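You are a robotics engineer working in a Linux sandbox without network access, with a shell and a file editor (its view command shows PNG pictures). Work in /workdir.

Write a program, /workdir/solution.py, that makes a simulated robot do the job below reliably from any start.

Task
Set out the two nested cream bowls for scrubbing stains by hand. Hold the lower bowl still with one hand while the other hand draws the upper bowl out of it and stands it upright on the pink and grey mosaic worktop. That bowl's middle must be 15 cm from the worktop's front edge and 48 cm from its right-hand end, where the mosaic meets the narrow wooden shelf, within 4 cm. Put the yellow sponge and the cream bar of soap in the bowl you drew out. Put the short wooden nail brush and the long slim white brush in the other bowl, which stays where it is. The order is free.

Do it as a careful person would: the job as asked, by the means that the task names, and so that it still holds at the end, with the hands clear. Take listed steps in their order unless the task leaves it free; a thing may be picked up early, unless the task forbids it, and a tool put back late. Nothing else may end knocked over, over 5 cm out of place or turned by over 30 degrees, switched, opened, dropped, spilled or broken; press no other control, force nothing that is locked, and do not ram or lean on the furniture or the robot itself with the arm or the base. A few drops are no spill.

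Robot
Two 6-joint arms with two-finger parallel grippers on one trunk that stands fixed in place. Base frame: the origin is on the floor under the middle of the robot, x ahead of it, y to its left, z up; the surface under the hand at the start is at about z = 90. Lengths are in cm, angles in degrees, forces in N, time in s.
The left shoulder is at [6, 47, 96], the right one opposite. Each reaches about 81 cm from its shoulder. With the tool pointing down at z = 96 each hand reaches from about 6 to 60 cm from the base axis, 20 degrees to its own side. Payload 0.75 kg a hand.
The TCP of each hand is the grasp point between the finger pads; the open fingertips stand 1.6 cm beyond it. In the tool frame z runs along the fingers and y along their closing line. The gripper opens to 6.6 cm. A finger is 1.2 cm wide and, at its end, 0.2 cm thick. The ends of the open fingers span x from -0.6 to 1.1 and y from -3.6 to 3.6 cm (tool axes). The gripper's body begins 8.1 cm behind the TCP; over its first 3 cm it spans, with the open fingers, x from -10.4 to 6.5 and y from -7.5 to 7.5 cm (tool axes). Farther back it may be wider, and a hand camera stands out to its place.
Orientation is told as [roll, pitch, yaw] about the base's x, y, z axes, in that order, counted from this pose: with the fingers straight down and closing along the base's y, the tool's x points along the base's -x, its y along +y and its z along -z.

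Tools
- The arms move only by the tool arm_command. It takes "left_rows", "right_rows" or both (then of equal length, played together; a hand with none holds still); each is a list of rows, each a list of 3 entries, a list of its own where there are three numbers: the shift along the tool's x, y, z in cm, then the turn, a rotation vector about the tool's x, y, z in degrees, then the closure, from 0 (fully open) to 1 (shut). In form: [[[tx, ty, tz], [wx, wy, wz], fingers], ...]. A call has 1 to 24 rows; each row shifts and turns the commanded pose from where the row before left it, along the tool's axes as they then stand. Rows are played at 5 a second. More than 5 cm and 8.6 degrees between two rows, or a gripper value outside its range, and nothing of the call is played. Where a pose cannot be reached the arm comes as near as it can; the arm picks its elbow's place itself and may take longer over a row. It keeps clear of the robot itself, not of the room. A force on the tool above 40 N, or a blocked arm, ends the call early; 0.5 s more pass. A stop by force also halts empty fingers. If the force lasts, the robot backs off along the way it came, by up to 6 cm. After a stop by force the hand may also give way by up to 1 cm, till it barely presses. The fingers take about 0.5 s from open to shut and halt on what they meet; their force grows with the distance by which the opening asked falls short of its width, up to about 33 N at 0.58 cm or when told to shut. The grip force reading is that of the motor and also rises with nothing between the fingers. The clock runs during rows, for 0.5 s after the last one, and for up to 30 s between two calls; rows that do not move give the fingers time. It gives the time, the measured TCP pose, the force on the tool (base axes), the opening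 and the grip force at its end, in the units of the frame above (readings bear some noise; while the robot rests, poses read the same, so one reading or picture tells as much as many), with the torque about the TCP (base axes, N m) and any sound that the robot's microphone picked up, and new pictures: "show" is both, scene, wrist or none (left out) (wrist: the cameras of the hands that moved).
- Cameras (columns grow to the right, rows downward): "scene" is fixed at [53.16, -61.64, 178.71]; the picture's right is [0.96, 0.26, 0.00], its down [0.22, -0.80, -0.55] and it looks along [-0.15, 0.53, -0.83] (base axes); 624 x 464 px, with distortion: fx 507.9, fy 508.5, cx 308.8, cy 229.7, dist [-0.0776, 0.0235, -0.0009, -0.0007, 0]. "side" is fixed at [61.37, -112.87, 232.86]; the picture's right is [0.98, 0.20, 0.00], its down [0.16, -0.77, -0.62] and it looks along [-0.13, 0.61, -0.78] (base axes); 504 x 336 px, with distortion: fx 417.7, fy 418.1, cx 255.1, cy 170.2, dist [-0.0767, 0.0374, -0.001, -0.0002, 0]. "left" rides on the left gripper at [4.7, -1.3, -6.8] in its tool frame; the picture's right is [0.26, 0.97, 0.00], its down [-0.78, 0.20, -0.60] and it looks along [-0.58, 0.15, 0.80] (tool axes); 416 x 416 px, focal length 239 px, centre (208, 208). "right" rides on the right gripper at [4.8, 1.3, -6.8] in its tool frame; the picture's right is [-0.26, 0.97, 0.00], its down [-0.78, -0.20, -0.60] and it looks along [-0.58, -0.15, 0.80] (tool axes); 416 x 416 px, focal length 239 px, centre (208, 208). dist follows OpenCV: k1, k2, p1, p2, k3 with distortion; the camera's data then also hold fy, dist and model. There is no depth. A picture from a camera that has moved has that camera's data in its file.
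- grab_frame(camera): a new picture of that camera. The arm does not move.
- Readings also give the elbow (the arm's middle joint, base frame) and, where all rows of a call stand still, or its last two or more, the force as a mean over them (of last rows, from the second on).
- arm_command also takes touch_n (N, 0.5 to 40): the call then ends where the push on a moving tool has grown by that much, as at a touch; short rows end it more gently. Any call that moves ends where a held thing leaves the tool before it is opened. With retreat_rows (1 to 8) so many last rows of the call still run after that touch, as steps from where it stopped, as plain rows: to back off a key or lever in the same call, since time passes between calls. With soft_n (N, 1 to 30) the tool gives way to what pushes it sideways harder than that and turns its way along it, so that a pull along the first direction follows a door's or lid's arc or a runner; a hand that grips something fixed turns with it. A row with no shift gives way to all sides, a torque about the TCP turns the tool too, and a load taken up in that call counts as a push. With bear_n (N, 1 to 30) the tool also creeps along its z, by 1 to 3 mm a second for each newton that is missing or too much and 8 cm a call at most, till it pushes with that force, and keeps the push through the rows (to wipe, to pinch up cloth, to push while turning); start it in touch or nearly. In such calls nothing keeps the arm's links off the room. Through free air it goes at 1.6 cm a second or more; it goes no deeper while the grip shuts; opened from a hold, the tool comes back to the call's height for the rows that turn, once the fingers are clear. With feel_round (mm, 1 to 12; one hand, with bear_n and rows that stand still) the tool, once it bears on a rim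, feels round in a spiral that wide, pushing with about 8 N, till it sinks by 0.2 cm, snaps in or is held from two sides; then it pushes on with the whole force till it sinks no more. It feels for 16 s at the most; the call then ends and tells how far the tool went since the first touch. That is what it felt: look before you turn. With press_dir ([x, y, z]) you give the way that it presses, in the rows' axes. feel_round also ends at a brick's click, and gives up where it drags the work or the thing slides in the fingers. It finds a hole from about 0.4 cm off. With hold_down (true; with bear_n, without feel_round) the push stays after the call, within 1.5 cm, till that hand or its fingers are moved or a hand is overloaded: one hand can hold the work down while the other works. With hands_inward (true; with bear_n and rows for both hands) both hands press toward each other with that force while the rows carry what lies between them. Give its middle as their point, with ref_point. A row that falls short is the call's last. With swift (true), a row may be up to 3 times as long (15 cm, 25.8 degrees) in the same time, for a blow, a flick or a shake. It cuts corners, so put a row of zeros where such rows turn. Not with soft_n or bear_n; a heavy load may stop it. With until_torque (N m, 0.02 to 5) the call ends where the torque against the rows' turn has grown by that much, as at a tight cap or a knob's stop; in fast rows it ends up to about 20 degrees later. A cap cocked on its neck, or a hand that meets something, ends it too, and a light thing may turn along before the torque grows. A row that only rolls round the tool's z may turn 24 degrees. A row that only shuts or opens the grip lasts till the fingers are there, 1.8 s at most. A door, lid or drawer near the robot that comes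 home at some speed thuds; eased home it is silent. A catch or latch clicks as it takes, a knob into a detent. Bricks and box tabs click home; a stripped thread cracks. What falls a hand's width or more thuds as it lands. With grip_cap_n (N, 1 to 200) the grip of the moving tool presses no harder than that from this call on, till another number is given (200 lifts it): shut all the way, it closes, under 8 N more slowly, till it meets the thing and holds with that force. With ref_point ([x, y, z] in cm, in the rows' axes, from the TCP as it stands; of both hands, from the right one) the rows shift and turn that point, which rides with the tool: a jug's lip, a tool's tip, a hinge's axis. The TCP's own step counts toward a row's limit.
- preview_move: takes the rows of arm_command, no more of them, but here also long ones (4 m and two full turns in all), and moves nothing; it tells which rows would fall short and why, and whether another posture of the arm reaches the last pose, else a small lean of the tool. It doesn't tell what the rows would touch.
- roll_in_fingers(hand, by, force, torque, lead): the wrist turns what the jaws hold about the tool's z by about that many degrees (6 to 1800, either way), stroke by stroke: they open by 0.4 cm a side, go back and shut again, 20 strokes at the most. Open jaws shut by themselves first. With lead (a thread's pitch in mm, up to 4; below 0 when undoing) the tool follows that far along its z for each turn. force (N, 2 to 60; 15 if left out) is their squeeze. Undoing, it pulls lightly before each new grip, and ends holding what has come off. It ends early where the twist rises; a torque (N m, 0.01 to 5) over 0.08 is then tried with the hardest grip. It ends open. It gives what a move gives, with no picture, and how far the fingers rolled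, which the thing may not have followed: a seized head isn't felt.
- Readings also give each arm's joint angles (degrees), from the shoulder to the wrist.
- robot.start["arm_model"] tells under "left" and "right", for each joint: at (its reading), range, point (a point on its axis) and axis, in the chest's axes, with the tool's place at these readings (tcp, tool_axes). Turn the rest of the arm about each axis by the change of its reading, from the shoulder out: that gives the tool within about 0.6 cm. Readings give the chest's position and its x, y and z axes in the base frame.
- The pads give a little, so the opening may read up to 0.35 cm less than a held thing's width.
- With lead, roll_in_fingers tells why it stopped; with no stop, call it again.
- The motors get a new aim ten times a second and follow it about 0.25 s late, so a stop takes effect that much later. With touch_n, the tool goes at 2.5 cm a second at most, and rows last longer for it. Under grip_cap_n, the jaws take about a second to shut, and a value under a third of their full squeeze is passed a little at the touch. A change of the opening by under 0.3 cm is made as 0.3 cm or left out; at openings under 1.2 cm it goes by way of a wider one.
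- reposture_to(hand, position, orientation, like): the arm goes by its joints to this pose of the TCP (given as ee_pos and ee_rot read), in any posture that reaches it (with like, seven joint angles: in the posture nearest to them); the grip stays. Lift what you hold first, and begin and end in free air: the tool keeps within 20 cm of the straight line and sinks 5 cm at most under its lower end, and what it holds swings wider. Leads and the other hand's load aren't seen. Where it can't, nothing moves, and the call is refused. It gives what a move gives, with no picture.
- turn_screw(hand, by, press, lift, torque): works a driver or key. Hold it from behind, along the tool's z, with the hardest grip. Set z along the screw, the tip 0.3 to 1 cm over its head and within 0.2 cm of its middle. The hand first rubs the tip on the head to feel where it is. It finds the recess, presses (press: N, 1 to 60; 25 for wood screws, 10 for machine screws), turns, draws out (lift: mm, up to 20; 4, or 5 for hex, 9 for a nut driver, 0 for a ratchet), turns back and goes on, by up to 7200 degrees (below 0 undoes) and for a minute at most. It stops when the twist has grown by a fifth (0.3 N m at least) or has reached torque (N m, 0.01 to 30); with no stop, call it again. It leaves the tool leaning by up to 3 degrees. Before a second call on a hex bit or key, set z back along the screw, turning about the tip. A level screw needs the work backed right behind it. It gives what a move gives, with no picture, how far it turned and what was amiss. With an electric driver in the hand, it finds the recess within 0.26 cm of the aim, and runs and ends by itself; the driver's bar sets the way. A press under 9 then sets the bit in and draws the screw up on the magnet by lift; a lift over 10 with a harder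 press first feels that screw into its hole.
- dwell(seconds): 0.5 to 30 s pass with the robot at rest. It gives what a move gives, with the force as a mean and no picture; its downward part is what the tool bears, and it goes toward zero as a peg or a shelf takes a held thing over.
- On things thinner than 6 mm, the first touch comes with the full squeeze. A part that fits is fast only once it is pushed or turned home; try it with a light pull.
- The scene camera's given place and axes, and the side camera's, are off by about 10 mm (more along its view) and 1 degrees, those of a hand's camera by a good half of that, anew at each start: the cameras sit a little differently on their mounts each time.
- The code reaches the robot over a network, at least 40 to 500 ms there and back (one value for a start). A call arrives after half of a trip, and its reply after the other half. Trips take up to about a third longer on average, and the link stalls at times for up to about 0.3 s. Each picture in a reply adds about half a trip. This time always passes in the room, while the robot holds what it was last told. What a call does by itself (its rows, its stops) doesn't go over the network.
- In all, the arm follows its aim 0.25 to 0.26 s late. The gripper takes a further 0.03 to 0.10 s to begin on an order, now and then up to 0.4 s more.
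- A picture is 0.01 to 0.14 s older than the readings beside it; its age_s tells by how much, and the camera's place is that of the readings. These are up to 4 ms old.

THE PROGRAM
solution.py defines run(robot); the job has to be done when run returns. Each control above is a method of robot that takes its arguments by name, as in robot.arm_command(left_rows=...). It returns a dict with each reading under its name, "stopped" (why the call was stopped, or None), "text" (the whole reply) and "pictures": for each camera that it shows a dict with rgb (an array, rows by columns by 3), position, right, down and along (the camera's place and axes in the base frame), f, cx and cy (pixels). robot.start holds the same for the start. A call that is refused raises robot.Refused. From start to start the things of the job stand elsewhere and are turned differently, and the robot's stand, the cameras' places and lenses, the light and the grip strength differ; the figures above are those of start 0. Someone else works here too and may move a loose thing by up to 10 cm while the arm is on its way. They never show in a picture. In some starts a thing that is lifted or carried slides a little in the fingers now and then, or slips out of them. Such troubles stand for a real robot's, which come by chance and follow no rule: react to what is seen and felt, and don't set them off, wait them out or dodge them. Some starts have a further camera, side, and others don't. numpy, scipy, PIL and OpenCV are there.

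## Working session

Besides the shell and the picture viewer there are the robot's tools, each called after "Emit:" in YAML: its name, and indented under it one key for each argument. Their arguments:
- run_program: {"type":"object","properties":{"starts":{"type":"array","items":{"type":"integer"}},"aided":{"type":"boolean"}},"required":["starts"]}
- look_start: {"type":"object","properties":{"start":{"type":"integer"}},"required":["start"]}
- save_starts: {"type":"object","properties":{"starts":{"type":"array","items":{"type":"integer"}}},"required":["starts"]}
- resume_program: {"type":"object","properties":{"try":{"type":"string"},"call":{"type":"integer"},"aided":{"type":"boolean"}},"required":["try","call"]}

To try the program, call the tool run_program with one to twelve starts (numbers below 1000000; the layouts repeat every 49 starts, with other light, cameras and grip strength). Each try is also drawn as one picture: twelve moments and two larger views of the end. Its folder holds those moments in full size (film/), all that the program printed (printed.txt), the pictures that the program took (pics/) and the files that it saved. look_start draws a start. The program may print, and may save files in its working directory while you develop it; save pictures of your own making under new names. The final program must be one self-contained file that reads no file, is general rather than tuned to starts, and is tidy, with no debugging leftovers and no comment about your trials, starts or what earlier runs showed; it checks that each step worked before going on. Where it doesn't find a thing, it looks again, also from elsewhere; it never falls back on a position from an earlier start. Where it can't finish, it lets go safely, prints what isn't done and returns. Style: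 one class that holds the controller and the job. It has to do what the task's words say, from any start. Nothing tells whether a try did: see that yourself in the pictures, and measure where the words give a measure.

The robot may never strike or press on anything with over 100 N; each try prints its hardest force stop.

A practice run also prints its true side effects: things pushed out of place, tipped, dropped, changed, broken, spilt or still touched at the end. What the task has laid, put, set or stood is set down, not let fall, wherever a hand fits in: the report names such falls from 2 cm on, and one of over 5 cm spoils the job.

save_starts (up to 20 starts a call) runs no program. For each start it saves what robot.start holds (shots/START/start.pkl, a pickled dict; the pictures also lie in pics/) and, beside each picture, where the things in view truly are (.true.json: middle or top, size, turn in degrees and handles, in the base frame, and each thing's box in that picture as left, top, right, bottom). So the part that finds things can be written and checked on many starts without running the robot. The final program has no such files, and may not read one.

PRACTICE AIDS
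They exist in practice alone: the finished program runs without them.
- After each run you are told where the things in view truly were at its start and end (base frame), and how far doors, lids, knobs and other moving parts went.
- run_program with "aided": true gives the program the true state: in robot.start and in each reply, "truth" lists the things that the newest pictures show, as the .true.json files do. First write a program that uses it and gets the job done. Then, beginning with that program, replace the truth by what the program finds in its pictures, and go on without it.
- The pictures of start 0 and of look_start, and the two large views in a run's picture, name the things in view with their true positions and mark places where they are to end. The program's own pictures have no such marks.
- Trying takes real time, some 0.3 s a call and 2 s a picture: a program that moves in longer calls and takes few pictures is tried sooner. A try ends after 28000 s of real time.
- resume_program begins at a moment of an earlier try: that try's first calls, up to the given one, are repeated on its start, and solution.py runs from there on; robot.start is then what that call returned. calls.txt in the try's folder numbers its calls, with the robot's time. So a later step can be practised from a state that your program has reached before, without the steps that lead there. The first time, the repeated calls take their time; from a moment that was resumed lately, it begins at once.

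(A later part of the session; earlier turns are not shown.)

```bash
cd /workdir && cat src/d2_see.py src/f_draw.py src/c2_room.py
```

```text
    # ------------------------------------------------------------ keeping track of the things

    def fixed_views(self):
        views = [make_view(self.picture(name), *pose) for name, pose in self.fixed.items()]
        return [add_colours({**view, 'hidden': np.zeros(view['rgb'].shape[:2], bool)}) for view in views]

    def look_from(self, hand, lookout):
        self.park(hand, lookout)
        return self.look(hand, afresh=True)

    def sightings(self, views=()):
        """Ever more views of the worktop, as the free hands go from one lookout to the next."""
        views = list(views)
        for lookouts in zip(*LOOKOUTS.values()):
            for hand, lookout in zip(HANDS, lookouts):
                if not self.load[hand]:
                    views += self.look_from(hand, lookout)
            yield views + self.fixed_views()

    def covers(self, *without):
        """The parts of all things but these and what lies in them."""
        return [part for name, pose in self.things.items() if not {name, self.holder.get(name)} & set(without)
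                for part in parts_at(name, *pose)]

    def fit_stack(self, views, place, slid=(0, 0), play=0.02):
        """Update the nested bowls from their outline near this place. The upper one has slid aside by about slid."""
        def pose_of(numbers):
            return [(np.r_[numbers[:2] + share * numbers[2:], 0], np.eye(3)) for share in (0, 1)]

        numbers, share, _ = fit_outline(views, 'stack', pose_of, [*place[:2], *slid], [1, 1, play, play],
                                        self.covers(*BOWLS))
        if share > 0.4:
            (lower, axes), (upper, _) = pose_of(numbers)
            self.things.update({'lower bowl': (lower, axes), 'upper bowl': (upper + NEST * UP, axes)})
        return share > 0.4

    def fit_thing(self, name, views, place, yaw, **options):
        """Update a thing on the worktop from its outline near this place and yaw. What lies in it goes with it."""
        place, yaw, share = fit_lying(views, name, place, yaw, self.covers(name), **options)
        if share < 0.4:
            return False
        was, was_axes = self.things.get(name, (place, np.eye(3)))
        if name not in LOPSIDED and heading(yaw) @ was_axes[:, 0] < 0:
            yaw += 180
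        self.things[name] = place, turn(UP * yaw)
        self.holder.pop(name, None)
        for content in self.holder:
            if self.holder[content] == name:
                self.things[content] = self.things[content][0] + place - was, self.things[content][1]
        return True

    def recognise(self, name, views, near=None):
        """Update a thing that these views show on the worktop, or near a given place. False if they don't."""
        if name in BOWLS and self.nested:
            score, place, _ = search(views, 'stack', self.covers(*BOWLS), near)
            return score > 0.35 and self.fit_stack(views, place)
        score, place, yaw = search(views, name, self.covers(name), near)
        slides = np.arange(-4.5, 5, 1.5) if name == 'white brush' else (0,)
        return score > (0.45 if name in self.holder else 0.3) and self.fit_thing(name, views, place, yaw, slides=slides)

    def recognise_bowls(self, views, disturbed):
        """Update the bowls. If the upper one has just been handled, they may be either nested or apart."""
        near = self.things['lower bowl'][0] if 'lower bowl' in self.things else None
        if disturbed:
            covers = self.covers(*BOWLS)
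            _, place, _ = search(views, 'lower bowl', covers, near)
            as_stack, as_bowl = (fit_lying(views, kind, place, 0, covers)[2] for kind in ('stack', 'lower bowl'))
            self.nested = as_stack > as_bowl
            self.things.pop('upper bowl', None)
        return self.recognise('lower bowl', views, near) and (self.nested or self.recognise('upper bowl', views))

    def review(self, views=(), bowls_handled=False):
        """Find everything anew after a step. What shows nowhere, and isn't in a bowl, is lost."""
        missing = set(SIZES)
        for views in self.sightings(views):
            if self.recognise_bowls(views, bowls_handled and not self.holder):
                found = {name for name in SIZES if name in missing and self.recognise(name, views)}
                missing -= found | set(self.holder)
                if missing <= self.lost:
                    break
        else:
            if not self.recognise_bowls(views, False):
                raise RuntimeError('the bowls were not found standing upright')
        self.lost = missing - set(self.holder)
        for name in self.lost:
            self.things.pop(name, None)

    def note_arrival(self, name, bowl, pose):
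        """The thing has come to rest in the bowl, about at the pose it had in the hand. It may have tipped a little."""
        def unlike(spot):
            return np.linalg.norm(np.r_[(spot[0] - pose[0])[:2], turn_vector(spot[1] @ pose[1].T) / 10])

        place, axes = min((spot for _, spot in self.spots_in(bowl, name)), key=unlike)
        self.things[name], self.holder[name] = (place + 0.4 * UP, axes), bowl
        self.lost.discard(name)

    def check_arrival(self, hand, name, bowl):
        """After a thing has left the hand: it is in the bowl if the hand's camera shows it there, or if it left
        over the bowl and shows nowhere else."""
        pose, middle = self.things[name], self.things[bowl][0]
        over = np.linalg.norm((pose[0] - middle)[:2]) < RIM_RADIUS
        if over and any(shows_in_bowl(view, name, pose, middle) for view in self.look(hand)):
            self.note_arrival(name, bowl, pose)
        self.review()
        if over and name in self.lost:
            self.note_arrival(name, bowl, pose)

    def watch_bowl(self, name, views, play=0.02):
        """Update a bowl from a hand's views, or else from the fixed cameras. False if it isn't where it was."""
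        views = views or self.fixed_views()
        if not self.nested:
            return self.fit_thing(name, views, self.things[name][0], 0)
        lower, upper = (self.things[bowl][0] for bowl in BOWLS)
        return self.fit_stack(views, lower, (upper - lower)[:2], play)

    def watch(self, name, views, either_way):
        """Update a loose thing from a hand's views, or else from the fixed cameras. False if it has moved."""
        was, was_axes = self.things[name]
        if not self.fit_thing(name, views or self.fixed_views(), was, turn_vector(was_axes)[2], either_way=either_way):
            return False
        place, axes = self.things[name]
        along, across, _ = (place - was) @ axes
        return np.hypot(along / 1.6, across / 1.2) < 1 and axes[:, 0] @ was_axes[:, 0] > np.cos(np.radians(10))

    def survey(self):
        """Learn where the hands truly are, and find all the things."""
        views = []
        for hand in HANDS:
            seen = []
            for lookout in LOOKOUTS[hand][1:]:
                if not seen or self.mount_fit[hand] < 0.85:
                    seen += self.look_from(hand, lookout)
            if not seen:
                raise RuntimeError(f"the {hand} hand's camera doesn't show the worktop")
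            views += seen
        self.review(views)

    # ------------------------------------------------------------ the bowls

    def rim_grasps(self, goal):
        """Ways for the left hand to take the upper bowl by its wall and stand it at the goal."""
        bowl = self.things['upper bowl'][0]
        facing = self.facing('left', bowl)
        for side, tilt, sweep, flip in product(range(-60, 61, 10), (14, 18, 22), range(-36, 37, 12), (-90, 90)):
            out = heading(facing + 180 + side)
            axes = attitude(-out * tilt, facing + 180 + side + flip) @ turn([0, sweep, 0])
            tip = 7.2 * out + 5.9 * UP + axes[:, 2] * (0.95 - 0.5 * abs(axes[2, 0])) / -axes[2, 2]
            cost = (sweep / 25) ** 2 + ((tilt - 14) / 6) ** 2 + self.effort('left', bowl + tip, axes)
            if cost < 8:
                cost += self.effort('left', bowl + tip + 6 * UP, axes) + self.effort('left', goal + tip + 9 * UP, axes)
                cost += 8 * max(0, 0.45 - self.outlook('left', bowl + tip, axes))
                cost += self.crowding((bowl + tip, axes), 2.6, BOWLS if self.nested else ['upper bowl'])
                yield Grasp(cost, (bowl + tip, axes), 2.6, (tip, axes), (bowl + tip - 5 * axes[:, 2], axes))

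    def holds(self):
        """Ways for the right hand to hold the lower bowl's rim: their cost, outward direction and tool axes."""
        bowl = self.things['lower bowl'][0]
        for azimuth, flip in product(range(-170, -49, 10), (-90, 90)):
            out = heading(azimuth)
            axes = attitude(-out * HOLD_TILT, azimuth + flip)
            place = bowl + RIM_RADIUS * out + RIM_HEIGHT * UP
            cost = self.effort('right', place, axes) + self.effort('right', place - 5 * axes[:, 2], axes)
            yield cost + 8 * max(0, 0.45 - self.outlook('right', place, axes)), out, axes

    def choose_draw(self, goal):
        """The left hand's grasp and the right hand's hold, as far apart as is comfortable."""
        options = []
        for grasp in sorted(self.rim_grasps(goal), key=lambda grasp: grasp.cost)[:25]:
            left = cKDTree(placed(gripper_points(grasp.opening), grasp.pose))
            for cost, out, axes in sorted(self.holds(), key=lambda hold: hold[0])[:8]:
                place = self.things['lower bowl'][0] + RIM_RADIUS * out + RIM_HEIGHT * UP
                gap = left.query(placed(gripper_points(2.0), (place, axes))[::3])[0].min()
                cost += grasp.cost + 2 * (1 + out @ unit(grasp.grip[0] * [1, 1, 0])) + max(0, 7 - gap) ** 2 / 2
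                options.append((cost, grasp, out, axes))
        if not options:
            raise RuntimeError('the bowls are out of reach')
        return min(options, key=lambda option: option[0])[1:]

    def at_rim(self, hold, radius, height):
        """The right hand's pose with its inner fingertip this far from the lower bowl's middle, at this height."""
        out, axes = hold
        across = axes[:, 1] * np.sign(axes[:, 1] @ out)
        return self.things['lower bowl'][0] + radius * out + height * UP + across * self.width('right') / 2, axes

    def inner_tip(self, hold):
        """The radius and the height of the right hand's inner fingertip."""
        place, axes = self.pose('right')
        tip = place - self.at_rim((hold[0], axes), 0, 0)[0]
        return tip @ hold[0], tip[2]

    def on_rim(self, hold):
        return 6.62 < self.inner_tip(hold)[1] < 7.05

    def press_on_rim(self, hold):
        """Rest the right hand's inner fingertip on the lower bowl's rim, which is felt by its height."""
        radius = 7.28
        for _ in range(5):
            if self.inner_tip(hold)[1] < 7.1:
                self.shift('right', 0.7 * UP, rest=1)
            self.settle('right', *self.at_rim(hold, radius, 7.3), 0.07)
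            for height in (7.0, 6.8, 6.6, 6.5):
                self.nudge('right', *self.at_rim(hold, radius, height), rest=1)
                if height < 6.7 and self.inner_tip(hold)[1] > height + 0.17:
                    break
            reached, height = self.inner_tip(hold)
            if self.on_rim(hold) and reached < radius + 0.17:
                return True
            if not self.on_rim(hold):
                radius = reached + (0.17 if height > RIM_HEIGHT else -0.22)
        return self.on_rim(hold)

    def hold_lower_bowl(self, hold):
        """Slide the upper bowl aside in its play, which uncovers the lower bowl's rim, and press on that."""
        self.load['right'] = 'lower bowl'
        self.set_fingers('right', 1.4)
        self.move('right', self.at_rim(hold, 11, 13))
        views = self.locate('right')
        if not (views and self.watch_bowl('lower bowl', views)
                and self.settle('right', *self.at_rim(hold, 8.7, 8.2), 0.3)
                and self.watch_bowl('lower bowl', self.look('right'))):
            return False
        self.settle('right', *self.at_rim(hold, 7.7, 7.55))
        self.settle('right', *self.at_rim(hold, 6.7, 7.5), 0.1, step=0.4)
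        self.things['upper bowl'] = self.things['lower bowl'][0] + NEST * UP - 0.4 * hold[0], np.eye(3)
        self.settle('right', *self.at_rim(hold, 7.35, 7.45))
        return self.watch_bowl('lower bowl', self.look('right'), 0.1) and self.press_on_rim(hold)

    def grip_upper_bowl(self, grasp):
        """Take the upper bowl's wall deep between the left hand's fingers."""
        def back(by):
            tip, axes = grasp.grip
            return self.things['upper bowl'][0] + tip - by * axes[:, 2], axes

        self.move('left', back(7), width=grasp.opening)
        lower = self.things['lower bowl']
        views = self.locate('left')
        if not (views and self.settle('left', *back(3.2), 0.3)
                and self.watch_bowl('upper bowl', self.look('left') or views)):
            return False
        if self.load['right']:
            self.things['lower bowl'] = lower
        if not (self.settle('left', *back(1.0), 0.2) and self.settle('left', *back(0), 0.1)):
            return False
        self.set_fingers('left', 0, rest=4, grip_cap_n=200)
        return 0.15 < self.width('left') < 0.7

    def tip_upper_bowl(self, hold, angle, rise):
        """Tilt the upper bowl about the far side of the lower one's rim, so that the near side lifts off it."""
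        pivot = self.things['lower bowl'][0] - 7.3 * hold[0] + RIM_HEIGHT * UP
        (place, axes), swing = self.pose('left'), turn(np.cross(hold[0], UP) * angle)
        self.nudge('left', pivot + swing @ (place - pivot) + rise * UP, swing @ axes, step=0.4, rest=1)

    def pinch_lower_bowl(self, hold, pressed_at):
        """Ease the upper bowl up till the right hand's inner finger fits in, and take the lower rim between the
        fingers. If that fails, the upper bowl is let down again."""
        if not self.on_rim(hold):
            if not (self.watch_bowl('lower bowl', self.look('right'), 0.1) and self.press_on_rim(hold)):
                return False
            pressed_at = self.inner_tip(hold)[0]
        start = self.pose('left')
        self.tip_upper_bowl(hold, 12, 1.3)
        # Where the bowl has given way, the finger on its rim has gone along.
        place, axes = self.things['lower bowl']
        self.things['lower bowl'] = place + min(self.inner_tip(hold)[0] - pressed_at, 0) * hold[0], axes
        for depth in (6.5, 6.2):
            if self.width('left') < 0.15:
                return False
            self.settle('right', *self.at_rim(hold, self.inner_tip(hold)[0], 7.3), 0.2)
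            self.settle('right', *self.at_rim(hold, depth, 7.25), 0.2)
            self.settle('right', *self.at_rim(hold, depth, 6.55), 0.17)
            if self.inner_tip(hold)[1] < 6.72:
                self.set_fingers('right', 0, rest=4, grip_cap_n=6)
                if 0.3 < self.width('right') < 1.2:
                    return True
                self.set_fingers('right', 1.4)
                break
        self.withdraw('right', 3)
        self.move('left', start, step=0.4)
        return False

    def choose_goal(self):
        """The place for the upper bowl: near the goal, with room for the fingers at the things around it."""
        others = [placed(SKINS[name], pose) for name, pose in self.things.items()
                  if 'upper bowl' not in (name, self.holder.get(name))]
        places = GOAL + box_points(*[np.arange(-12, 12.1, 0.4)] * 2, [0])
        places = places[on_mosaic(places, -5)]
        room = cKDTree(np.vstack(others)[:, :2]).query(places[:, :2])[0] - RIM_RADIUS
        off = np.linalg.norm(places - GOAL, axis=1)
        cost = off ** 2 / 4 + 3 * np.maximum(off - 1.8, 0) + np.maximum(5.5 - room, 0) ** 2 / 2 + 1000 * (room < 0.2)
        return places[cost.argmin()]

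    def carry_bowl(self, grasp):
        """Lift the upper bowl clear and stand it at the goal. The hand tilts against the bowl's droop."""
        tip, axes = grasp.grip
        against = np.cross(UP, unit(tip * [1, 1, 0]))

        def over(place, height, droop=5.0):
            return place * [1, 1, 0] + tip + height * UP, turn(against * droop) @ axes

        start = self.things['upper bowl'][0]
        height = RIM_HEIGHT + 2.2 if self.nested else 4.5
        self.load['left'], self.grip['left'] = 'upper bowl', over(np.zeros(3), 0)
        if not (self.move('left', over(start, height), step=0.4) and self.holding('left')):
            self.lower('left', start + tip)
            return
        self.nested = False
        views = self.fixed_views()
        for name in ('sponge', 'soap'):
            if name in self.things and name not in self.holder:
                self.recognise(name, views, self.things[name][0])
        goal = self.choose_goal()
        self.move('left', over(goal, height), over(goal, 4), step=1.5)
        if self.holding('left'):
            self.look('left')
            if self.settle('left', *over(goal, 1.5), 0.3, step=0.8):
                self.settle('left', *over(goal, 0, 2.5), 0.15, step=0.4)

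    def move_upper_bowl(self):
        """One attempt to bring the upper bowl to the goal, with the lower one held while they are nested."""
        goal = self.choose_goal()
        if self.nested:
            grasp, *hold = self.choose_draw(goal)
            held, pressed_at = self.hold_lower_bowl(hold), self.inner_tip(hold)[0]
            taken = held and self.grip_upper_bowl(grasp)
            held = held and (not taken or self.pinch_lower_bowl(hold, pressed_at))
        else:
            grasp = min(self.rim_grasps(goal), key=lambda option: option.cost)
            held, taken = True, self.grip_upper_bowl(grasp)
        if held and taken:
            self.carry_bowl(grasp)
        else:
            self.failures.append(grasp.pose if held else self.at_rim(hold, RIM_RADIUS, RIM_HEIGHT))
        for hand, width in (('left', grasp.opening), ('right', 1.6)):
            if self.width(hand) < FULL_WIDTH - 1:
                self.let_go(hand, width)
                self.withdraw(hand, 4)
        self.review(bowls_handled=True)


# ---------------------------------------------------------------- room to move

SIZES = {'sponge': np.array([9.2, 5.95, 3.5]), 'soap': np.array([7.4, 4.6, 2.0]),
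         'nail brush': np.array([9.5, 3.6, 3.4]), 'white brush': np.array([15.6, 1.9, 2.6])}
# A bowl's inside as radius and height.
HOLLOW = np.array([[0, 0.95], [3.3, 1.05], [4.25, 1.5], [4.86, 2], [5.38, 2.5], [5.8, 3], [6.13, 3.5], [6.4, 4],
                   [6.8, 5], [7.05, 6.1], [RIM_RADIUS - WALL, RIM_HEIGHT], [RIM_RADIUS, RIM_HEIGHT]])
# Cuts through a finger: how far behind its tip, from and to which x, and how thick.
FINGER_CUTS = np.array([[0, -0.5, 0.5, 0.2], [2.6, -1.44, 1.0, 1.24], [5, -2.3, 1.5, 2.3], [7, -2.8, 2.0, 4.0],
                        [9.7, -2.8, 2.0, 4.2]])


def bowl_distances():
    """The distance from a bowl's wall, in steps of 0.05 over the radius and the height (from -8)."""
    wall = np.zeros((320, 480), np.uint8)
    section = (np.vstack([[0, 0], PROFILE, HOLLOW[::-1]]) + [0, 8]) * 20
    cv2.fillPoly(wall, [section.round().astype(np.int32)[:, ::-1]], 1)
    return (distance_transform_edt(1 - wall) - distance_transform_edt(wall)) / 20


def skin(kind):
    """Points spread over a thing's surface."""
    if kind in BOWLS:
        return BOWL[::3]
    if kind == 'white brush':
        x = np.arange(-7.8, 4, 0.3)
        line = np.column_stack([x, np.interp(x, *HANDLE.T[:2]), np.interp(x, *HANDLE.T[::2])])
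        handle = line[:, None] + [[0, -0.6, 0], [0, 0, -0.55], [0, 0.6, 0]]
        return np.vstack([handle.reshape(-1, 3), box_points(np.linspace(4, 7.8, 8), [-0.65, 0.65], [0.1, 2.0])])
    length, width, height = SIZES[kind]
    underside = box_points(np.linspace(-1, 1, 7) * (length / 2 - 1), np.linspace(-1, 1, 5) * (width / 2 - 0.3), [0])
    if kind == 'nail brush':
        return np.vstack([*SHAPES[kind], underside * [1.05, 0.85, 1]])
    return np.vstack([rounded_block(length, width, 0, height, 0.7, 0.25), underside])


BOWL_DISTANCES = bowl_distances()
SKINS = {name: skin(name) for name in (*BOWLS, *SIZES)}


@lru_cache
def gripper_points(width):
    """Points on a gripper that is this far open, in the frame of its fingertips."""
    behind = np.arange(0, 9.6, 0.5)
    low, high, thick = (np.interp(behind, FINGER_CUTS[:, 0], column)[:, None] for column in FINGER_CUTS.T[1:])
    across, outward = np.array([[0, 0.5, 1, 0, 1, 0, 0.25, 0.5, 0.75, 1], [0, 0, 0, 0.5, 0.5, 1, 1, 1, 1, 1]])
    x, y = low + across * (high - low), width / 2 + outward * thick
    finger = np.stack([x, y, 0 * x - behind[:, None]], -1).reshape(-1, 3)
    body = box_points(np.linspace(-10.8, 6.1, 10), np.linspace(-7.5, 7.5, 8), [-9.7, -12.7])
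    camera = box_points([2.4, 4.4, 6.4], [-3, -1, 1, 3], [-7.0])
    return np.vstack([finger, finger * [1, -1, 1], body, camera])


def distance(name, pose, points):
    """How far the points are from a thing; less than 0 inside it."""
    local = (points - pose[0]) @ pose[1]
    if name in BOWLS:
        radius, height = np.hypot(local[..., 0], local[..., 1]), local[..., 2] + 8
        return BOWL_DISTANCES[np.minimum(radius * 20, 319).astype(int), np.clip(height * 20, 0, 479).astype(int)]
    excess = abs(local - UP * SIZES[name][2] / 2) - SIZES[name] / 2
    return np.linalg.norm(np.maximum(excess, 0), axis=-1) + np.minimum(excess.max(-1), 0)


def top(name, pose, points):
    """The height of a level thing's upper surface at these points, or 0 beside it."""
    local = (points - pose[0]) @ pose[1]
    if name in BOWLS:
        radius = np.hypot(local[..., 0], local[..., 1])
        return (np.interp(radius, *HOLLOW.T) + pose[0][2]) * (radius < RIM_RADIUS + 0.1)
    return (SIZES[name][2] + pose[0][2]) * np.all(abs(local[..., :2]) < SIZES[name][:2] / 2 + 0.2, -1)
```

```bash
cd /workdir && cat src/x_dev.py src/x_edge.py dv.sh tr1.py; sh dv.sh 027_start120 | head -90
```

```text
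import pickle
np.set_printoptions(precision=2,suppress=True,linewidth=220)
class Tap:
    """Development only: records every reply."""
    def __init__(s,robot): s.r=robot; s.start=robot.start; s.Refused=robot.Refused; s.log=[('start',{},robot.start)]
    def __getattr__(s,n):
        def f(**k):
            r=getattr(s.r,n)(**k); s.log.append((n,k,r)); return r
        return f
TN={'sponge':('sponge',90),'soap':('soap bar',90),'nail brush':('nail brush',0),'white brush':('stain brush',90)}
def truth(j):
    T=getattr(j,'T',{}); j.T=T
    for _,_,r in j.robot.log[getattr(j,'Tn',0):]:
        L=r.get('truth',[])
        for t in L:
            if t['name']=='mosaic worktop' and 'o' not in T: T['o']=np.array([t['top'][0]-26,t['top'][1]-34,90])
        B=[t for t in L if t['name']=='cereal bowl']
        for t in B: T['lower bowl' if (t['centre']-T['o'])[2]<3.9 and (t['centre']-T['o'])[1]<41 else 'upper bowl']=(t['centre']-T['o'],0,t['tilt'])
        for n,(tn,dy) in TN.items():
            for t in L:
                if t['name']==tn: T[n]=(t['centre']-T['o'],t.get('yaw',0)+dy,t.get('tilt',0))
    j.Tn=len(j.robot.log); return T
def mid(j,n):
    p,A=j.things[n]; return p+A@[.8,0,1.4] if n=='sponge' else p+A[:,2]*(3.4 if n in BOWLS else SIZES[n][2]/2)
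def cmp(j,n):
    T=truth(j)
    if n not in T or n not in j.things: return '%s %s'%(n,j.things[n][0] if n in j.things else None)
    c,y,t=T[n]; A=j.things[n][1]; per=360 if n=='white brush' else 180
    if n in BOWLS: return '%s true %s t%d err %s lean %s'%(n[:5],c,t,mid(j,n)-c,np.degrees(A[:2,2]).round(1))
    return '%s true %s t%d err %s %.0f'%(n,c,t,(mid(j,n)-c)@turn(UP*y),(np.degrees(np.arctan2(A[1,0],A[0,0]))-y+per/2)%per-per/2)
OUT=[]
def say(j,*a): OUT.append(' '.join(map(str,(len(j.robot.log)-1,'%.0fs'%j.reply['clock'],*a))))
def hand(j,h): return '%s %s lag %s w %.2f'%(h[0],j.pose(h)[0],j.lag(h),j.width(h))
def trace(j,name):
    old=getattr(j,name)
    def f(*a,**k):
        r=old(*a,**k); names=[x for x in a if isinstance(x,str)]
        hs=[x for x in names if x in HANDS] or (HANDS if name.endswith(('_bowl','_rim')) else [])
        ns=[x for x in names if x in SHAPES]
        if name=='let_go': ns=[]
        if name.endswith('_bowl') and not ns or name=='find_bowls': ns=BOWLS
        if name=='review': ns=list(j.things); hs=[]
        say(j,name,*names,r if isinstance(r,(bool,np.bool_)) else '',*[hand(j,h) for h in hs],*['\n      '+cmp(j,n) for n in ns]); return r
    setattr(j,name,f)
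_fl=fit_lying
def fit_lying(views,kind,*a,**k):
    r=_fl(views,kind,*a,**k)
    OUT.append('      f %s n%d %.2f'%(kind[:5],len(views),r[2]))
    return r
_se=search
def search(views,kind,*a,**k):
    r=_se(views,kind,*a,**k); OUT.append('      s %s %.2f'%(kind[:5],r[0])); return r
def run(robot):
    j=Job(Tap(robot))
    for n in 'hold_lower_bowl grip_upper_bowl tip_upper_bowl pinch_lower_bowl carry_bowl review let_go watch watch_bowl take lay note_arrival shut_on feels_right'.split(): trace(j,n)
    lk=j.look
    def look(h,afresh=False):
        r=lk(h,afresh)
        if not r: say(j,'look',h,False)
        return r
    j.look=look
    try: go(j)
    except Exception:
        import traceback; OUT.append(''.join(l for l in traceback.format_exc().splitlines(True) if not l.startswith('    ') and ', in f' not in l)); print(OUT[-1][-150:])
    finally:
        S=['STOP %d %s %s'%(i,r.get('stopped'),[l[-70:] for l in r['text'].split('\n') if 'out of reach' in l]) for i,(n,k,r) in enumerate(j.robot.log) if r.get('stopped') or 'out of reach' in r.get('text','')]
        OUT.extend(S[:4]+['%d stops'%len(S)])
        pickle.dump(j.robot.log,open('log.pkl','wb')); open('dev.txt','w').write('\n'.join(OUT)+'\n')
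def go(j): j.run()
def go(j):
    """Development only: misjudges the sponge's place once, so that a finger catches its edge."""
    rng=np.random.default_rng(int(abs(j.robot.start['pictures']['scene']['position'][0])*100))
    watch=j.watch; done=[]
    def watch2(name,views,either_way):
        ok=watch(name,views,either_way)
        if ok and name=='sponge' and not either_way and not done:
            done.append(rng.choice([-1,1])*rng.uniform(.55,1.0)); p,A=j.things[name]; j.things[name]=p+A[:,1]*done[0],A; say(j,'MISJUDGED',done)
        return ok
    j.watch=watch2
    j.run()
# dv.sh RUN [from-pattern]
awk -v p="$2" 'p==""||$0~p{on=1} on' runs/$1/dev.txt | tr -s ' ' | sed -z 's/ \n / | /g; s/\n / | /g; s/lean \[0. 0.\]//g; s/ -\?0\. \]/]/g' | cut -c1-${3:-230}
"""tr1.py RUN a-b name hand: truth of a thing per call"""
import pickle,sys,numpy as np
np.set_printoptions(precision=2,suppress=True,linewidth=200)
L=pickle.load(open(f'runs/{sys.argv[1]}/log.pkl','rb')); a,b=map(int,sys.argv[2].split('-')); h=sys.argv[3]
w=[t for t in L[0][2]['truth'] if t['name']=='mosaic worktop'][0]['top']; o=np.array([w[0]-26,w[1]-34,90])
for i in range(a,b+1):
    n,k,r=L[i]
    T=['%s %s y%s t%s'%(t['name'][:6],t['centre']-o,t.get('yaw'),t.get('tilt')) for t in r.get('truth',[]) if any(t['name'].startswith(x) for x in sys.argv[4:]) and (t['name']!='cereal bowl' or ((t['centre']-o)[1]>41)==(h=='left'))]
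    print(i,'%.1f'%r.get('clock',0),n[:3],k.get('camera',len(k.get(h+'_rows',[]))),r[h+'_ee_pos']-o if h+'_ee_pos' in r else '',r.get(h+'_ee_rot'),'w',r.get(h+'_gripper_width'),'F',r.get(h+'_wrist_force'),*T,[l for l in r['text'].split('\n') if 'sound' in l or 'hear' in l])
 s stack 1.34 | s spong 1.90 | f spong n7 0.90 | s soap 1.91 | f soap n7 0.83 | s nail 2.08 | f nail n7 0.90 | s white 1.35 | f white n7 0.72
12 16s review | lower true [14.9 29. 3.4] t0 err [-0.07 0.01]  | upper true [14.9 29. 5.9] t0 err [-0.05 -0.04]  | sponge true [28. 46.5 1.4] t0 err [ 0.04 0.04] 0 | soap true [25.1 63.1 1. ] t0 err [-0.07 -0.05] -1 | nail brush t
15 26s watch_bowl lower bowl True l [ 7.96 58.02 21.41] lag [-0.04 -0.01 0.23] w 6.61 r [14.33 17.75 11.97] lag [-0.13 0. -0.08] w 1.35 | lower true [14.9 29. 3.4] t0 err [-0.05 0.04] 
17 28s watch_bowl lower bowl True l [ 7.96 58.02 21.45] lag [-0.04 -0.01 0.27] w 6.61 r [14.89 19.71 7.87] lag [-0. -0.13 0.06] w 1.35 | lower true [14.9 29. 3.4] t0 err [-0.03 0.06] 
25 35s watch_bowl lower bowl True l [ 7.94 58.01 21.57] lag [-0.07 -0.01 0.39] w 6.61 r [14.87 21.31 7.1 ] lag [0.06 0.06 0.17] w 1.35 | lower true [14.9 29.2 3.4] t0 err [-0.02 0.07] 
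31 41s hold_lower_bowl True l [ 7.92 58.04 21.63] lag [-0.08 0.01 0.45] w 6.61 r [14.93 21.53 6.56] lag [-0.06 0.27 0.89] w 1.42 | lower true [14.9 29.2 3.4] t0 err [-0.02 0.07]  | upper true [14.9 29.6 5.9] t0 err [-0.02 0.07] 
36 50s watch_bowl upper bowl True l [14.23 37.56 10.32] lag [-0.01 0.07 -0.17] w 2.59 r [15.04 21.46 6.51] lag [0.04 0.2 0.84] w 1.42 | upper true [14.9 29.5 5.9] t1 err [-0.03 -0.04] 
40 55s grip_upper_bowl False l [15.37 36.36 7.61] lag [-0.11 0.15 -0.24] w 0.95 r [15.1 21.45 6.49] lag [0.11 0.19 0.82] w 1.46 | lower true [14.9 29.2 3.5] t1 err [-0.02 0.07 -0.1 ]  | upper true [14.9 29.5 5.9] t1 err [-0.03 -0.
41 56s let_go left l [15.51 36.2 7.68] lag [ 0.03 -0.01 -0.18] w 2.56
43 60s let_go right r [15.09 21.51 6.53] lag [0.1 0.25 0.87] w 1.71 | s lower 1.01 | f stack n4 0.20 | f lower n4 0.37 | s lower 1.01 | f lower n4 0.37 | s lower 1.09 | f stack n6 0.86 | f lower n6 0.58 | s stack 1.17 | s spong 1.
56 75s review | lower true [14.8 29.3 3.4] t0 err [-0.06 0.07]  | sponge true [28. 46.5 1.4] t0 err [ 0.04 0.04] -0 | soap true [25.1 63.1 1. ] t0 err [-0.01 -0.07] -0 | nail brush true [24.5 14. 1.7] t0 err [-0.16 -0.04] -0 | whi
59 84s watch_bowl lower bowl True l [ 6.36 60.81 18.39] lag [ 0.03 0.01 -0.18] w 6.55 r [14.27 17.82 11.98] lag [-0.02 -0.16 -0.07] w 1.40 | lower true [14.8 29.3 3.4] t0 err [-0.04 0.04] 
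61 86s watch_bowl lower bowl True l [ 6.35 60.82 18.37] lag [ 0.02 0.03 -0.2 ] w 6.55 r [14.64 20.16 7.82] lag [-0.06 -0.13 0.01] w 1.40 | lower true [14.8 29.3 3.4] t0 err [-0.01 0.02] 
69 94s watch_bowl lower bowl True l [ 6.36 60.81 18.31] lag [ 0.02 0.02 -0.26] w 6.55 r [14.74 21.56 7.11] lag [-0.02 0.16 0.26] w 1.40 | lower true [14.8 29.5 3.4] t0 err [ 0.02 0.07] 
75 100s hold_lower_bowl True l [ 6.35 60.83 18.3 ] lag [ 0.01 0.04 -0.27] w 6.55 r [14.96 21.8 6.5 ] lag [0.24 0.05 0.57] w 1.48 | lower true [14.8 29.5 3.4] t0 err [ 0.02 0.07]  | upper true [14.8 29.9 5.9] t0 err [ 0.02 0.07] 
79 104s watch_bowl upper bowl True l [14.14 37.78 10.77] lag [-0.05 0.17 -0.25] w 2.56 r [14.97 21.79 6.5 ] lag [0.25 0.04 0.57] w 1.48 | upper true [14.8 29.9 5.9] t0 err [-0.08 -0.02] 
83 109s grip_upper_bowl True l [15.12 36.73 7.73] lag [-0.21 0.02 -0.01] w 0.31 r [14.93 21.72 6.28] lag [ 0.21 -0.03 0.35] w 1.46 | lower true [14.9 29.7 3.4] t0 err [-0.08 -0.13]  | upper true [15.1 30. 5.9] t0 err [-0.38 -0.12]
84 111s tip_upper_bowl l [15.02 36.88 7.67] lag [-0.3 -0.03 -1.38] w 0.31 r [14.91 21.74 6.28] lag [ 0.19 -0.01 0.35] w 1.46 | lower true [14.9 29.8 3.4] t0 err [-0.08 -0.23]  | upper true [15.4 30.1 7.5] t10 err [-0.68 -0.22 -1.6
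91 119s pinch_lower_bowl True l [15. 36.96 7.85] lag [-0.33 0.05 -1.2 ] w 0.31 r [14.82 22.67 6.15] lag [0.06 0.01 0.2 ] w 0.67 | lower true [14.9 29.8 3.4] t0 err [-0.08 -0.23]  | upper true [15.4 30.2 7.7] t11 err [-0.68 -0.32 -
99 131s carry_bowl l [13.98 55.83 5.21] lag [ 0.07 0.5 -0.59] w 0.31 r [14.86 22.6 6.08] lag [ 0.09 -0.05 0.13] w 0.61 | lower true [14.7 29.7 3.5] t2 err [ 0.12 -0.13 -0.1 ]  | upper true [14.1 49.1 3.5] t2 err [-0.61 -0.12 -0.36
100 133s let_go left l [13.9 55.69 5.23] lag [-0.02 0.36 -0.57] w 2.59
102 136s let_go right r [14.75 22.57 5.88] lag [-0.02 -0.08 -0.07] w 1.60 | s lower 1.12 | f stack n4 0.53 | f lower n4 0.80 | s lower 1.12 | f lower n4 0.80 | s upper 1.29 | f upper n4 0.74 | s spong 1.48 | f spong n4 0.87 | s so
109 143s review | lower true [14.8 29.8 3.4] t0 err [ 0.03 -0.02]  | sponge true [28. 46.5 1.4] t0 err [ 0.05 0.08] 1 | soap true [25.1 63.1 1. ] t0 err [-0.05 -0.04] -1 | nail brush true [24.5 14. 1.7] t0 err [-0.16 -0.04] 0 | wh
111 151s watch soap True | soap true [25.1 63.1 1. ] t0 err [-0. -0.09] -1 | f soap n1 0.05
114 154s watch soap False | soap true [19.8 57.9 1. ] t0 err [ 2.97 6.71] -1
114 154s take left soap False l [24.81 63.26 3.22] lag [0.04 0.07 0.23] w 6.61 | soap true [19.8 57.9 1. ] t0 err [ 2.97 6.71] -1 | s lower 1.16 | f lower n4 0.77 | s upper 1.15 | f upper n4 0.74 | s spong 1.52 | f spong n4 0.84 |
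121 159s review | lower true [14.8 29.8 3.4] t0 err [ 0.07 -0.08]  | sponge true [28. 46.5 1.4] t0 err [ 0.08 0.08] -0 | soap true [19.8 57.9 1. ] t0 err [-0.06 -0.03] -0 | nail brush true [24.5 14. 1.7] t0 err [-0.17 -0.02] 0 | w
123 166s watch soap True | soap true [19.8 57.9 1. ] t0 err [-0.12 0.03] -1 | f soap n1 0.88
128 171s watch soap True | soap true [19.8 57.9 1. ] t0 err [-0.12 0.05] 0
132 181s shut_on left soap True l [19.83 58.16 1.22] lag [0.07 0.16 0.22] w 4.30 | soap true [19.8 57.9 1. ] t0 err [-0.12 0.05] 0
132 181s feels_right left soap True l [19.83 58.16 1.22] lag [0.07 0.16 0.22] w 4.30 | soap true [19.8 57.9 1. ] t0 err [-0.12 0.05] 0
133 184s take left soap True l [20.74 59.01 9.98] lag [ 0.05 0.01 -0.18] w 1.39 | soap true [19.7 57.8 1. ] t0 err [0.49 1.35 8.62] 2
135 188s let_go left l [14.29 49.25 10.08] lag [ 0.07 -0.02 -0.11] w 5.42
137 194s shut_on left soap False l [14.29 49.23 10.01] lag [ 0.07 -0.04 -0.18] w 0.00 | soap true [19.7 57.8 1. ] t0 err [-2.08 -9.89 8.75] 66
138 196s let_go left l [14.24 49.18 10.02] lag [ 0.02 -0.09 -0.17] w 6.55
138 196s lay left soap upper bowl l [14.24 49.18 10.02] lag [ 0.02 -0.09 -0.17] w 6.55 | soap true [19.7 57.8 1. ] t0 err [-2.08 -9.89 8.75] 66 | upper true [14. 49. 3.4] t0 err [-0.1 -0.05]  | s lower 1.21 | f lower n4 0.78 | s u
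145 201s review | lower true [14.8 29.8 3.4] t0 err [ 0.01 -0.07]  | sponge true [28. 46.5 1.4] t0 err [ 0.05 0.08] -0 | soap true [19.7 57.8 1. ] t0 err [-0.1 -0.04] -1 | nail brush true [24.5 14. 1.7] t0 err [-0.14 -0.04] 0 | wh
147 207s watch soap True | soap true [19.7 57.8 1. ] t0 err [-0.14 0.01] -1 | f soap n1 0.92
152 213s watch soap True | soap true [19.7 57.8 1. ] t0 err [-0.11 -0.02] -1
156 224s shut_on left soap True l [19.8 57.86 1.25] lag [0.23 0.15 0.24] w 4.34 | soap true [19.6 57.6 1. ] t0 err [-0.09 0.2] -0
156 224s feels_right left soap True l [19.8 57.86 1.25] lag [0.23 0.15 0.24] w 4.34 | soap true [19.6 57.6 1. ] t0 err [-0.09 0.2] -0
158 228s let_go left l [21.46 59.86 10.21] lag [-0.02 0.12 0.04] w 5.78
158 228s take left soap False l [21.46 59.86 10.21] lag [-0.02 0.12 0.04] w 5.78 | soap true [19.5 57.5 1. ] t0 err [0.93 2.7 8.67] 2 | s lower 1.10 | f lower n4 0.75 | s upper 1.20 | f upper n4 0.71 | s spong 1.52 | f spong n4 0.
164 231s review | lower true [14.8 29.8 3.4] t0 err [-0. -0.07]  | sponge true [28. 46.5 1.4] t0 err [ 0.03 0.09] 0 | soap true [19.5 57.5 1. ] t0 err [-0.03 0.02] 1 | nail brush true [24.5 14. 1.7] t0 err [-0.15 -0.03] 1 | white 
166 237s watch soap True | soap true [19.5 57.5 1. ] t0 err [-0.1 0.07] 0 | f soap n1 0.85
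169 240s watch soap True | soap true [19.5 57.5 1. ] t0 err [-0.07 0.04] -0
172 250s shut_on left soap True l [19.55 57.59 1.23] lag [0.12 0.16 0.18] w 4.09 | soap true [19.4 57.2 1.1] t2 err [-0.09 0.35 -0.1 ] -0
172 250s feels_right left soap True l [19.55 57.59 1.23] lag [0.12 0.16 0.18] w 4.09 | soap true [19.4 57.2 1.1] t2 err [-0.09 0.35 -0.1 ] -0
174 254s let_go left l [22.63 60.71 10.22] lag [0.07 0.01 0.05] w 5.81
174 254s take left soap False l [22.63 60.71 10.22] lag [0.07 0.01 0.05] w 5.81 | soap true [19.4 57.2 1. ] t0 err [1.59 4.26 8.86] 2 | s lower 1.10 | f lower n4 0.76 | s upper 1.22 | f upper n4 0.74 | s spong 1.52 | f spong n4 0.
180 258s review | lower true [14.8 29.8 3.4] t0 err [ 0.02 -0.05]  | sponge true [28. 46.5 1.4] t0 err [ 0.02 0.07] 0 | soap true [19.4 57.2 1. ] t0 err [-0.09 -0.04] 0 | nail brush true [24.5 14. 1.7] t0 err [-0.17 -0.04] 0 | whi
184 268s watch_bowl upper bowl True l [ 7.3 52.88 8.01] lag [-0.06 0.09 -0.18] w 2.59 r [ 5.12 3.95 19.77] lag [ 0.11 -0.05 -0.24] w 6.61 | upper true [14. 49. 3.4] t0 err [-0.03 -0.02] 
188 273s grip_upper_bowl True l [ 8.05 52.47 4.94] lag [-0.06 0.04 -0.3 ] w 0.32 r [ 5.11 3.95 19.77] lag [ 0.1 -0.05 -0.24] w 6.61 | lower true [14.8 29.8 3.4] t0 err [ 0.02 -0.05]  | upper true [13.9 49.1 3.4] t0 err [ 0.07 -0.1
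197 283s carry_bowl l [ 7.9 50.38 5.09] lag [-0.07 0.17 -0.52] w 0.31 r [ 5.1 3.95 19.76] lag [ 0.09 -0.05 -0.25] w 6.61 | lower true [14.8 29.8 3.4] t0 err [ 0.02 -0.05]  | upper true [13.7 47. 3.4] t1 err [ 0.12 -0.17 -0.12] lea
198 284s let_go left l [ 7.94 50.34 5.12] lag [-0.03 0.13 -0.49] w 2.59 | s lower 1.17 | f stack n4 0.40 | f lower n4 0.61 | s lower 1.17 | f lower n4 0.61 | s upper 1.14 | f upper n4 0.80 | s spong 1.57 | f spong n4 0.87 | s soap
205 292s review | lower true [14.8 29.8 3.4] t0 err [ 0.08 -0.12]  | sponge true [28. 46.5 1.4] t0 err [ 0.02 0.07] 0 | soap true [19.4 57.2 1. ] t0 err [-0.1 -0.04] 1 | nail brush true [24.5 14. 1.7] t0 err [-0.18 -0.04] 0 | whit
207 298s watch soap True | soap true [19.4 57.2 1. ] t0 err [-0.07 -0.11] -1 | f soap n1 0.98
210 301s watch soap True | soap true [19.4 57.2 1. ] t0 err [-0.07 -0.07] -1
216 310s shut_on left soap True l [19.31 57.3 0.88] lag [0.03 0.17 0.1 ] w 4.84 | soap true [19.4 57.4 1. ] t0 err [ 0. -0.25] -1
216 310s feels_right left soap True l [19.31 57.3 0.88] lag [0.03 0.17 0.1 ] w 4.84 | soap true [19.4 57.4 1. ] t0 err [ 0. -0.25] -1
217 312s take left soap True l [19.33 57.34 9.46] lag [ 0.04 0.18 -0.41] w 4.70 | soap true [19.3 57.4 9.4] t4 err [ 0.06 -0.06 -0.01] 2 | f upper n1 0.97
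219 315s watch_bowl upper bowl True l [14.01 47.95 9.93] lag [-0.1 0.22 -0.07] w 4.70 r [ 5.17 4.01 19.73] lag [ 0.17 0. -0.26] w 6.61 | upper true [13.7 47. 3.4] t0 err [-0.14 -0.06] 
232 328s let_go left l [13.53 46.74 2.35] lag [0.22 0.08 0.46] w 5.36
234 335s shut_on left soap False l [14.52 47.89 9.35] lag [ 0.02 0.02 -0.51] w 0.00 | soap true [13.8 46.8 2.8] t0 err [-0.06 0.23 -0.5 ] -2
235 337s let_go left l [14.53 47.9 9.33] lag [ 0.03 0.03 -0.53] w 6.59
235 337s lay left soap upper bowl l [14.53 47.9 9.33] lag [ 0.03 0.03 -0.53] w 6.59 | soap true [13.8 46.8 2.8] t0 err [-0.06 0.23 -0.5 ] -2 | upper true [13.8 46.9 3.4] t0 err [-0.24 0.04] 
236 337s note_arrival soap upper bowl | soap true [13.8 46.8 2.8] t0 err [-0.06 0.27 -0.09] -2 | upper true [13.8 46.9 3.4] t0 err [-0.24 0.04]  | s lower 1.19 | f lower n4 0.80 | s upper 1.31 | f upper n4 0.82 | s spong 1.55 | f 
242 342s review | lower true [14.8 29.8 3.4] t0 err [-0. -0.06]  | sponge true [28. 46.5 1.4] t0 err [ 0.04 0.06] -0 | soap true [13.8 46.8 2.8] t0 err [-0.1 0.06 -0.09] -2 | nail brush true [24.5 14. 1.7] t0 err [-0.16 -0.04] 0 |
244 349s watch sponge True | sponge true [28. 46.5 1.4] t0 err [ 0.05 0.01] 1 | f spong n1 0.99
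247 353s watch sponge True | sponge true [28. 46.5 1.4] t0 err [ 0.1 0.03] 1
247 353s MISJUDGED [np.float64(0.7494627850374027)]
252 363s shut_on left sponge True l [27.33 46.89 0.85] lag [0.08 0.38 0.01] w 2.63 | sponge true [27.3 44.8 3. ] t0 err [ 1.79 0.08 -1.6 ] 1
252 363s feels_right left sponge False l [27.33 46.89 0.85] lag [0.08 0.38 0.01] w 2.63 | sponge true [27.3 44.8 3. ] t0 err [ 1.79 0.08 -1.6 ] 1
253 364s let_go left l [27.32 46.88 0.82] lag [ 0.07 0.38 -0.02] w 6.61
253 364s take left sponge False l [27.32 46.88 0.82] lag [ 0.07 0.38 -0.02] w 6.61 | sponge true [27.4 44.8 3. ] t0 err [ 1.79 0.18 -1.6 ] 1 | s lower 1.14 | f lower n4 0.81 | s upper 1.31 | f upper n4 0.81 | s spong 0.44 | f spon
260 370s review | lower true [14.8 29.8 3.4] t0 err [-0.02 -0.05]  | sponge true [27.4 44.8 3. ] t0 err [ 0.05 -0.25 -1.6 ] 1 | soap true [13.8 46.8 2.8] t0 err [-0.1 0.05 -0.09] -2 | nail brush true [24.5 14. 1.7] t0 err [-0.15 -
263 381s watch sponge True | sponge true [27.4 44.8 3. ] t0 err [ 0.09 -0.33 -1.6 ] 1 | f spong n1 1.00
267 385s watch sponge True | sponge true [27.4 44.8 3. ] t0 err [ 0.13 -0.32 -1.6 ] 2
273 396s shut_on left sponge True l [27.53 45.53 1.3 ] lag [ 0.06 0.23 -0.06] w 2.63 | sponge true [27.8 44.8 3.1] t0 err [ 0.13 0.08 -1.7 ] 2
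273 396s feels_right left sponge True l [27.53 45.53 1.3 ] lag [ 0.06 0.23 -0.06] w 2.63 | sponge true [27.8 44.8 3.1] t0 err [ 0.13 0.08 -1.7 ] 2
274 399s take left sponge True l [28.8 53.09 9.64] lag [-0.1 0.02 -0.36] w 2.63 | sponge true [28.8 52.4 11.4] t0 err [ 0.02 -0.02 -1.57] -0
278 411s look left False | f upper n1 0.88
282 415s watch_bowl upper bowl True l [ 9.88 48.15 10.16] lag [ 0.04 0.25 -0.41] w 2.63 r [ 5.17 4. 19.75] lag [ 0.17 0.03 -0.28] w 6.61 | upper true [13.8 46.9 3.4] t0 err [-0.13 -0.04] 
294 427s let_go left l [13.3 46.94 5.51] lag [ 0.02 0.23 -0.45] w 6.61
296 434s shut_on left sponge False l [10.01 48.14 11. ] lag [-0.07 0.31 -0.18] w 0.05 | sponge true [13.8 47. 6.8] t0 err [-0.26 -0.1 -1.1 ] 75
297 436s let_go left l [10.01 48.13 11.06] lag [-0.07 0.31 -0.12] w 6.61
297 436s lay left sponge upper bowl l [10.01 48.13 11.06] lag [-0.07 0.31 -0.12] w 6.61 | sponge true [13.8 47. 6.8] t0 err [-0.26 -0.1 -1.1 ] 75 | upper true [13.8 46.9 3.4] t0 err [-0.13 -0.04] 
298 436s note_arrival sponge upper bowl | sponge true [13.8 47. 6.8] t0 err [-0.11 0.23 -0.65] 75 | upper true [13.8 46.9 3.4] t0 err [-0.13 -0.04]  | s lower 1.27 | f lower n4 0.81 | s upper 0.87 | f upper n4 0.68 | s spong 0.00 
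305 444s review | lower true [14.8 29.8 3.4] t0 err [ 0.05 -0.04]  | sponge true [13.8 47. 6.8] t0 err [ 0.02 0.2 -0.65] 75 | soap true [13.8 46.8 2.8] t0 err [ 0.07 0.2 -0.09] -2 | nail brush true [24.5 14. 1.7] t0 err [-0.15 -0.
307 451s watch nail brush True | nail brush true [24.5 14. 1.7] t0 err [-0.11 -0.07] 0 | f nail n1 0.98
```

```bash
cd /workdir && python tr1.py 027_start120 128-134 left soap; python tr1.py 027_start120 152-158 left soap; python tr1.py 027_start120 169-174 left soap;  python tr1.py 027_start120 210-217 left soap; cat runs/027_start120/printed.txt; ls runs/027_start120; cat lp.py
```

```text
128 0.0 gra left  None w None F None soap b [19.8 57.9  1. ] y-112.0 t0 soap b [ 42.5 -11.2   0.4] y-90.0 t0 []
129 172.2 arm 2 [21.04 59.31  4.71] [-20.4, 12.8, -30.1] w 5.8 F [18.3, -10.2, 2.4] soap b [19.8 57.9  1. ] y-112.0 t0 []
130 173.2 arm 2 [21.06 59.28  4.55] [-20.5, 12.7, -29.8] w 5.8 F [6.2, -3.9, 2.1] soap b [19.8 57.9  1. ] y-112.0 t0 []
131 174.7 arm 5 [20.89 59.34  2.38] [-20.3, 13.2, -29.1] w 5.8 F [6.5, -1.5, 8.1] soap b [19.8 57.9  1. ] y-112.0 t0 []
132 181.3 arm 6 [20.88 59.26  2.22] [-20.6, 13.1, -29.4] w 4.3 F [2.2, -0.3, 5.9] soap b [19.8 57.9  1. ] y-112.0 t0 []
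133 183.6 arm 8 [21.77 60.08 11.  ] [-19.3, 12.8, -29.3] w 1.39 F [-16.3, 7.3, -6.7] soap b [19.7 57.8  1. ] y-111.0 t0 []
134 186.9 arm 12 [14.89 50.5  11.32] [4.9, 4.4, 38.3] w 0.0 F [-11.3, 13.9, -4.9] soap b [19.7 57.8  1. ] y-111.0 t0 []
152 0.0 gra left  None w None F None soap b [19.7 57.8  1. ] y-111.0 t0 []
153 214.1 arm 2 [21.17 59.57  4.84] [-20.5, 12.8, -29.8] w 5.85 F [5.0, -2.0, 5.6] soap b [19.7 57.8  1. ] y-111.0 t0 []
154 215.1 arm 2 [21.26 59.44  4.49] [-20.5, 12.7, -29.8] w 5.85 F [3.9, -0.9, 6.1] soap b [19.7 57.8  1. ] y-111.0 t0 []
155 216.7 arm 5 [20.84 58.93  2.38] [-20.3, 13.1, -30.1] w 5.83 F [7.2, -1.4, 10.5] soap b [19.7 57.8  1. ] y-111.0 t0 []
156 223.7 arm 6 [20.85 58.92  2.23] [-20.6, 13.0, -30.4] w 4.34 F [0.0, 3.1, 7.0] soap b [19.6 57.6  1. ] y-112.0 t0 []
157 226.2 arm 9 [22.51 60.83 11.02] [-19.5, 12.7, -29.8] w 1.17 F [-20.6, 9.6, -6.6] soap b [19.5 57.5  1. ] y-112.0 t0 []
158 228.0 arm 4 [22.5 60.9 11.2] [-19.5, 12.8, -29.9] w 5.78 F [-19.7, 9.1, -6.5] soap b [19.5 57.5  1. ] y-112.0 t0 []
169 0.0 gra left  None w None F None soap b [19.5 57.5  1. ] y-112.0 t0 []
170 241.5 arm 2 [21.27 59.35  4.42] [-20.5, 13.2, -29.9] w 5.76 F [3.9, -0.9, 6.0] soap b [19.5 57.5  1. ] y-112.0 t0 []
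171 243.1 arm 5 [20.63 58.79  2.39] [-20.8, 12.8, -30.3] w 5.76 F [4.3, -0.8, 7.8] soap b [19.5 57.5  1. ] y-112.0 t0 []
172 249.6 arm 6 [20.6  58.7   2.28] [-21.0, 13.0, -30.2] w 4.09 F [-1.4, 3.5, 5.5] soap b [19.4 57.2  1.1] y-112.0 t2 []
173 252.3 arm 9 [23.6  61.76 11.28] [-19.5, 12.9, -29.7] w 0.0 F [-13.0, 6.0, -4.0] soap b [19.4 57.2  1. ] y-112.0 t0 []
174 254.1 arm 4 [23.66 61.79 11.28] [-19.5, 12.8, -29.8] w 5.81 F [-19.1, 9.4, -7.1] soap b [19.4 57.2  1. ] y-112.0 t0 []
210 0.0 gra left  None w None F None soap b [19.4 57.2  1. ] y-112.0 t0 []
211 302.7 arm 2 [20.38 58.02  4.41] [-11.9, 13.5, -29.6] w 5.8 F [8.3, -6.2, 5.0] soap b [19.4 57.2  1. ] y-112.0 t0 []
212 303.7 arm 2 [20.43 58.07  4.25] [-12.0, 13.4, -29.3] w 5.8 F [11.3, -8.2, 2.9] soap b [19.4 57.2  1. ] y-112.0 t0 []
213 304.7 arm 2 [20.52 58.04  4.32] [-11.8, 13.3, -28.9] w 5.8 F [-7.7, 4.3, -6.0] soap b [19.4 57.2  1. ] y-112.0 t0 []
214 306.1 arm 4 [20.51 58.22  2.66] [-11.9, 13.1, -29.0] w 5.8 F [3.5, -2.0, 5.9] soap b [19.4 57.2  1. ] y-112.0 t0 []
215 307.1 arm 2 [20.5  58.24  2.37] [-11.9, 13.2, -29.4] w 5.8 F [-5.1, 2.1, 3.9] soap b [19.4 57.2  1. ] y-112.0 t0 []
216 309.6 arm 6 [20.53 58.28  2.18] [-11.7, 13.6, -29.4] w 4.84 F [-3.8, 3.7, 2.2] soap b [19.4 57.4  1. ] y-112.0 t0 []
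217 312.3 arm 8 [20.53 58.3  10.77] [-10.5, 13.3, -28.9] w 4.7 F [-8.1, 5.7, -6.8] soap b [19.3 57.4  9.4] y-113.0 t4 []
calls.txt
dev.txt
film
film.png
log.pkl
pics
printed.txt
solution.py
"""lp.py RUN out ncols scale n1 n2 ...: montage of the pictures at these log indices"""
import pickle,sys,cv2,numpy as np
run,out,n,sc=sys.argv[1],sys.argv[2],int(sys.argv[3]),float(sys.argv[4])
ims=[]; cache={}
for a in sys.argv[5:]:
    r=run
    if ':' in a: r,a=a.split(':')
    if r not in cache: cache[r]=pickle.load(open(f'runs/{r}/log.pkl','rb'))
    L=cache[r]; i=int(a)
    for c,p in L[i][2].get('pictures',{}).items():
        im=cv2.resize(np.ascontiguousarray(np.asarray(p['rgb'],np.uint8)[...,::-1]),None,fx=sc,fy=sc,interpolation=cv2.INTER_CUBIC if sc>1 else cv2.INTER_AREA)
        cv2.putText(im,f'{r[-7:]} {i} {c}',(5,15),0,0.5,(0,255,255),1); ims.append(im)
H=max(i.shape[0] for i in ims);W=max(i.shape[1] for i in ims)
while len(ims)%n: ims.append(np.zeros((H,W,3),np.uint8))
ims=[np.pad(i,((0,H-i.shape[0]),(0,W-i.shape[1]),(0,0))) for i in ims]
cv2.imwrite(out,np.vstack([np.hstack(ims[i:i+n]) for i in range(0,len(ims),n)]))
```

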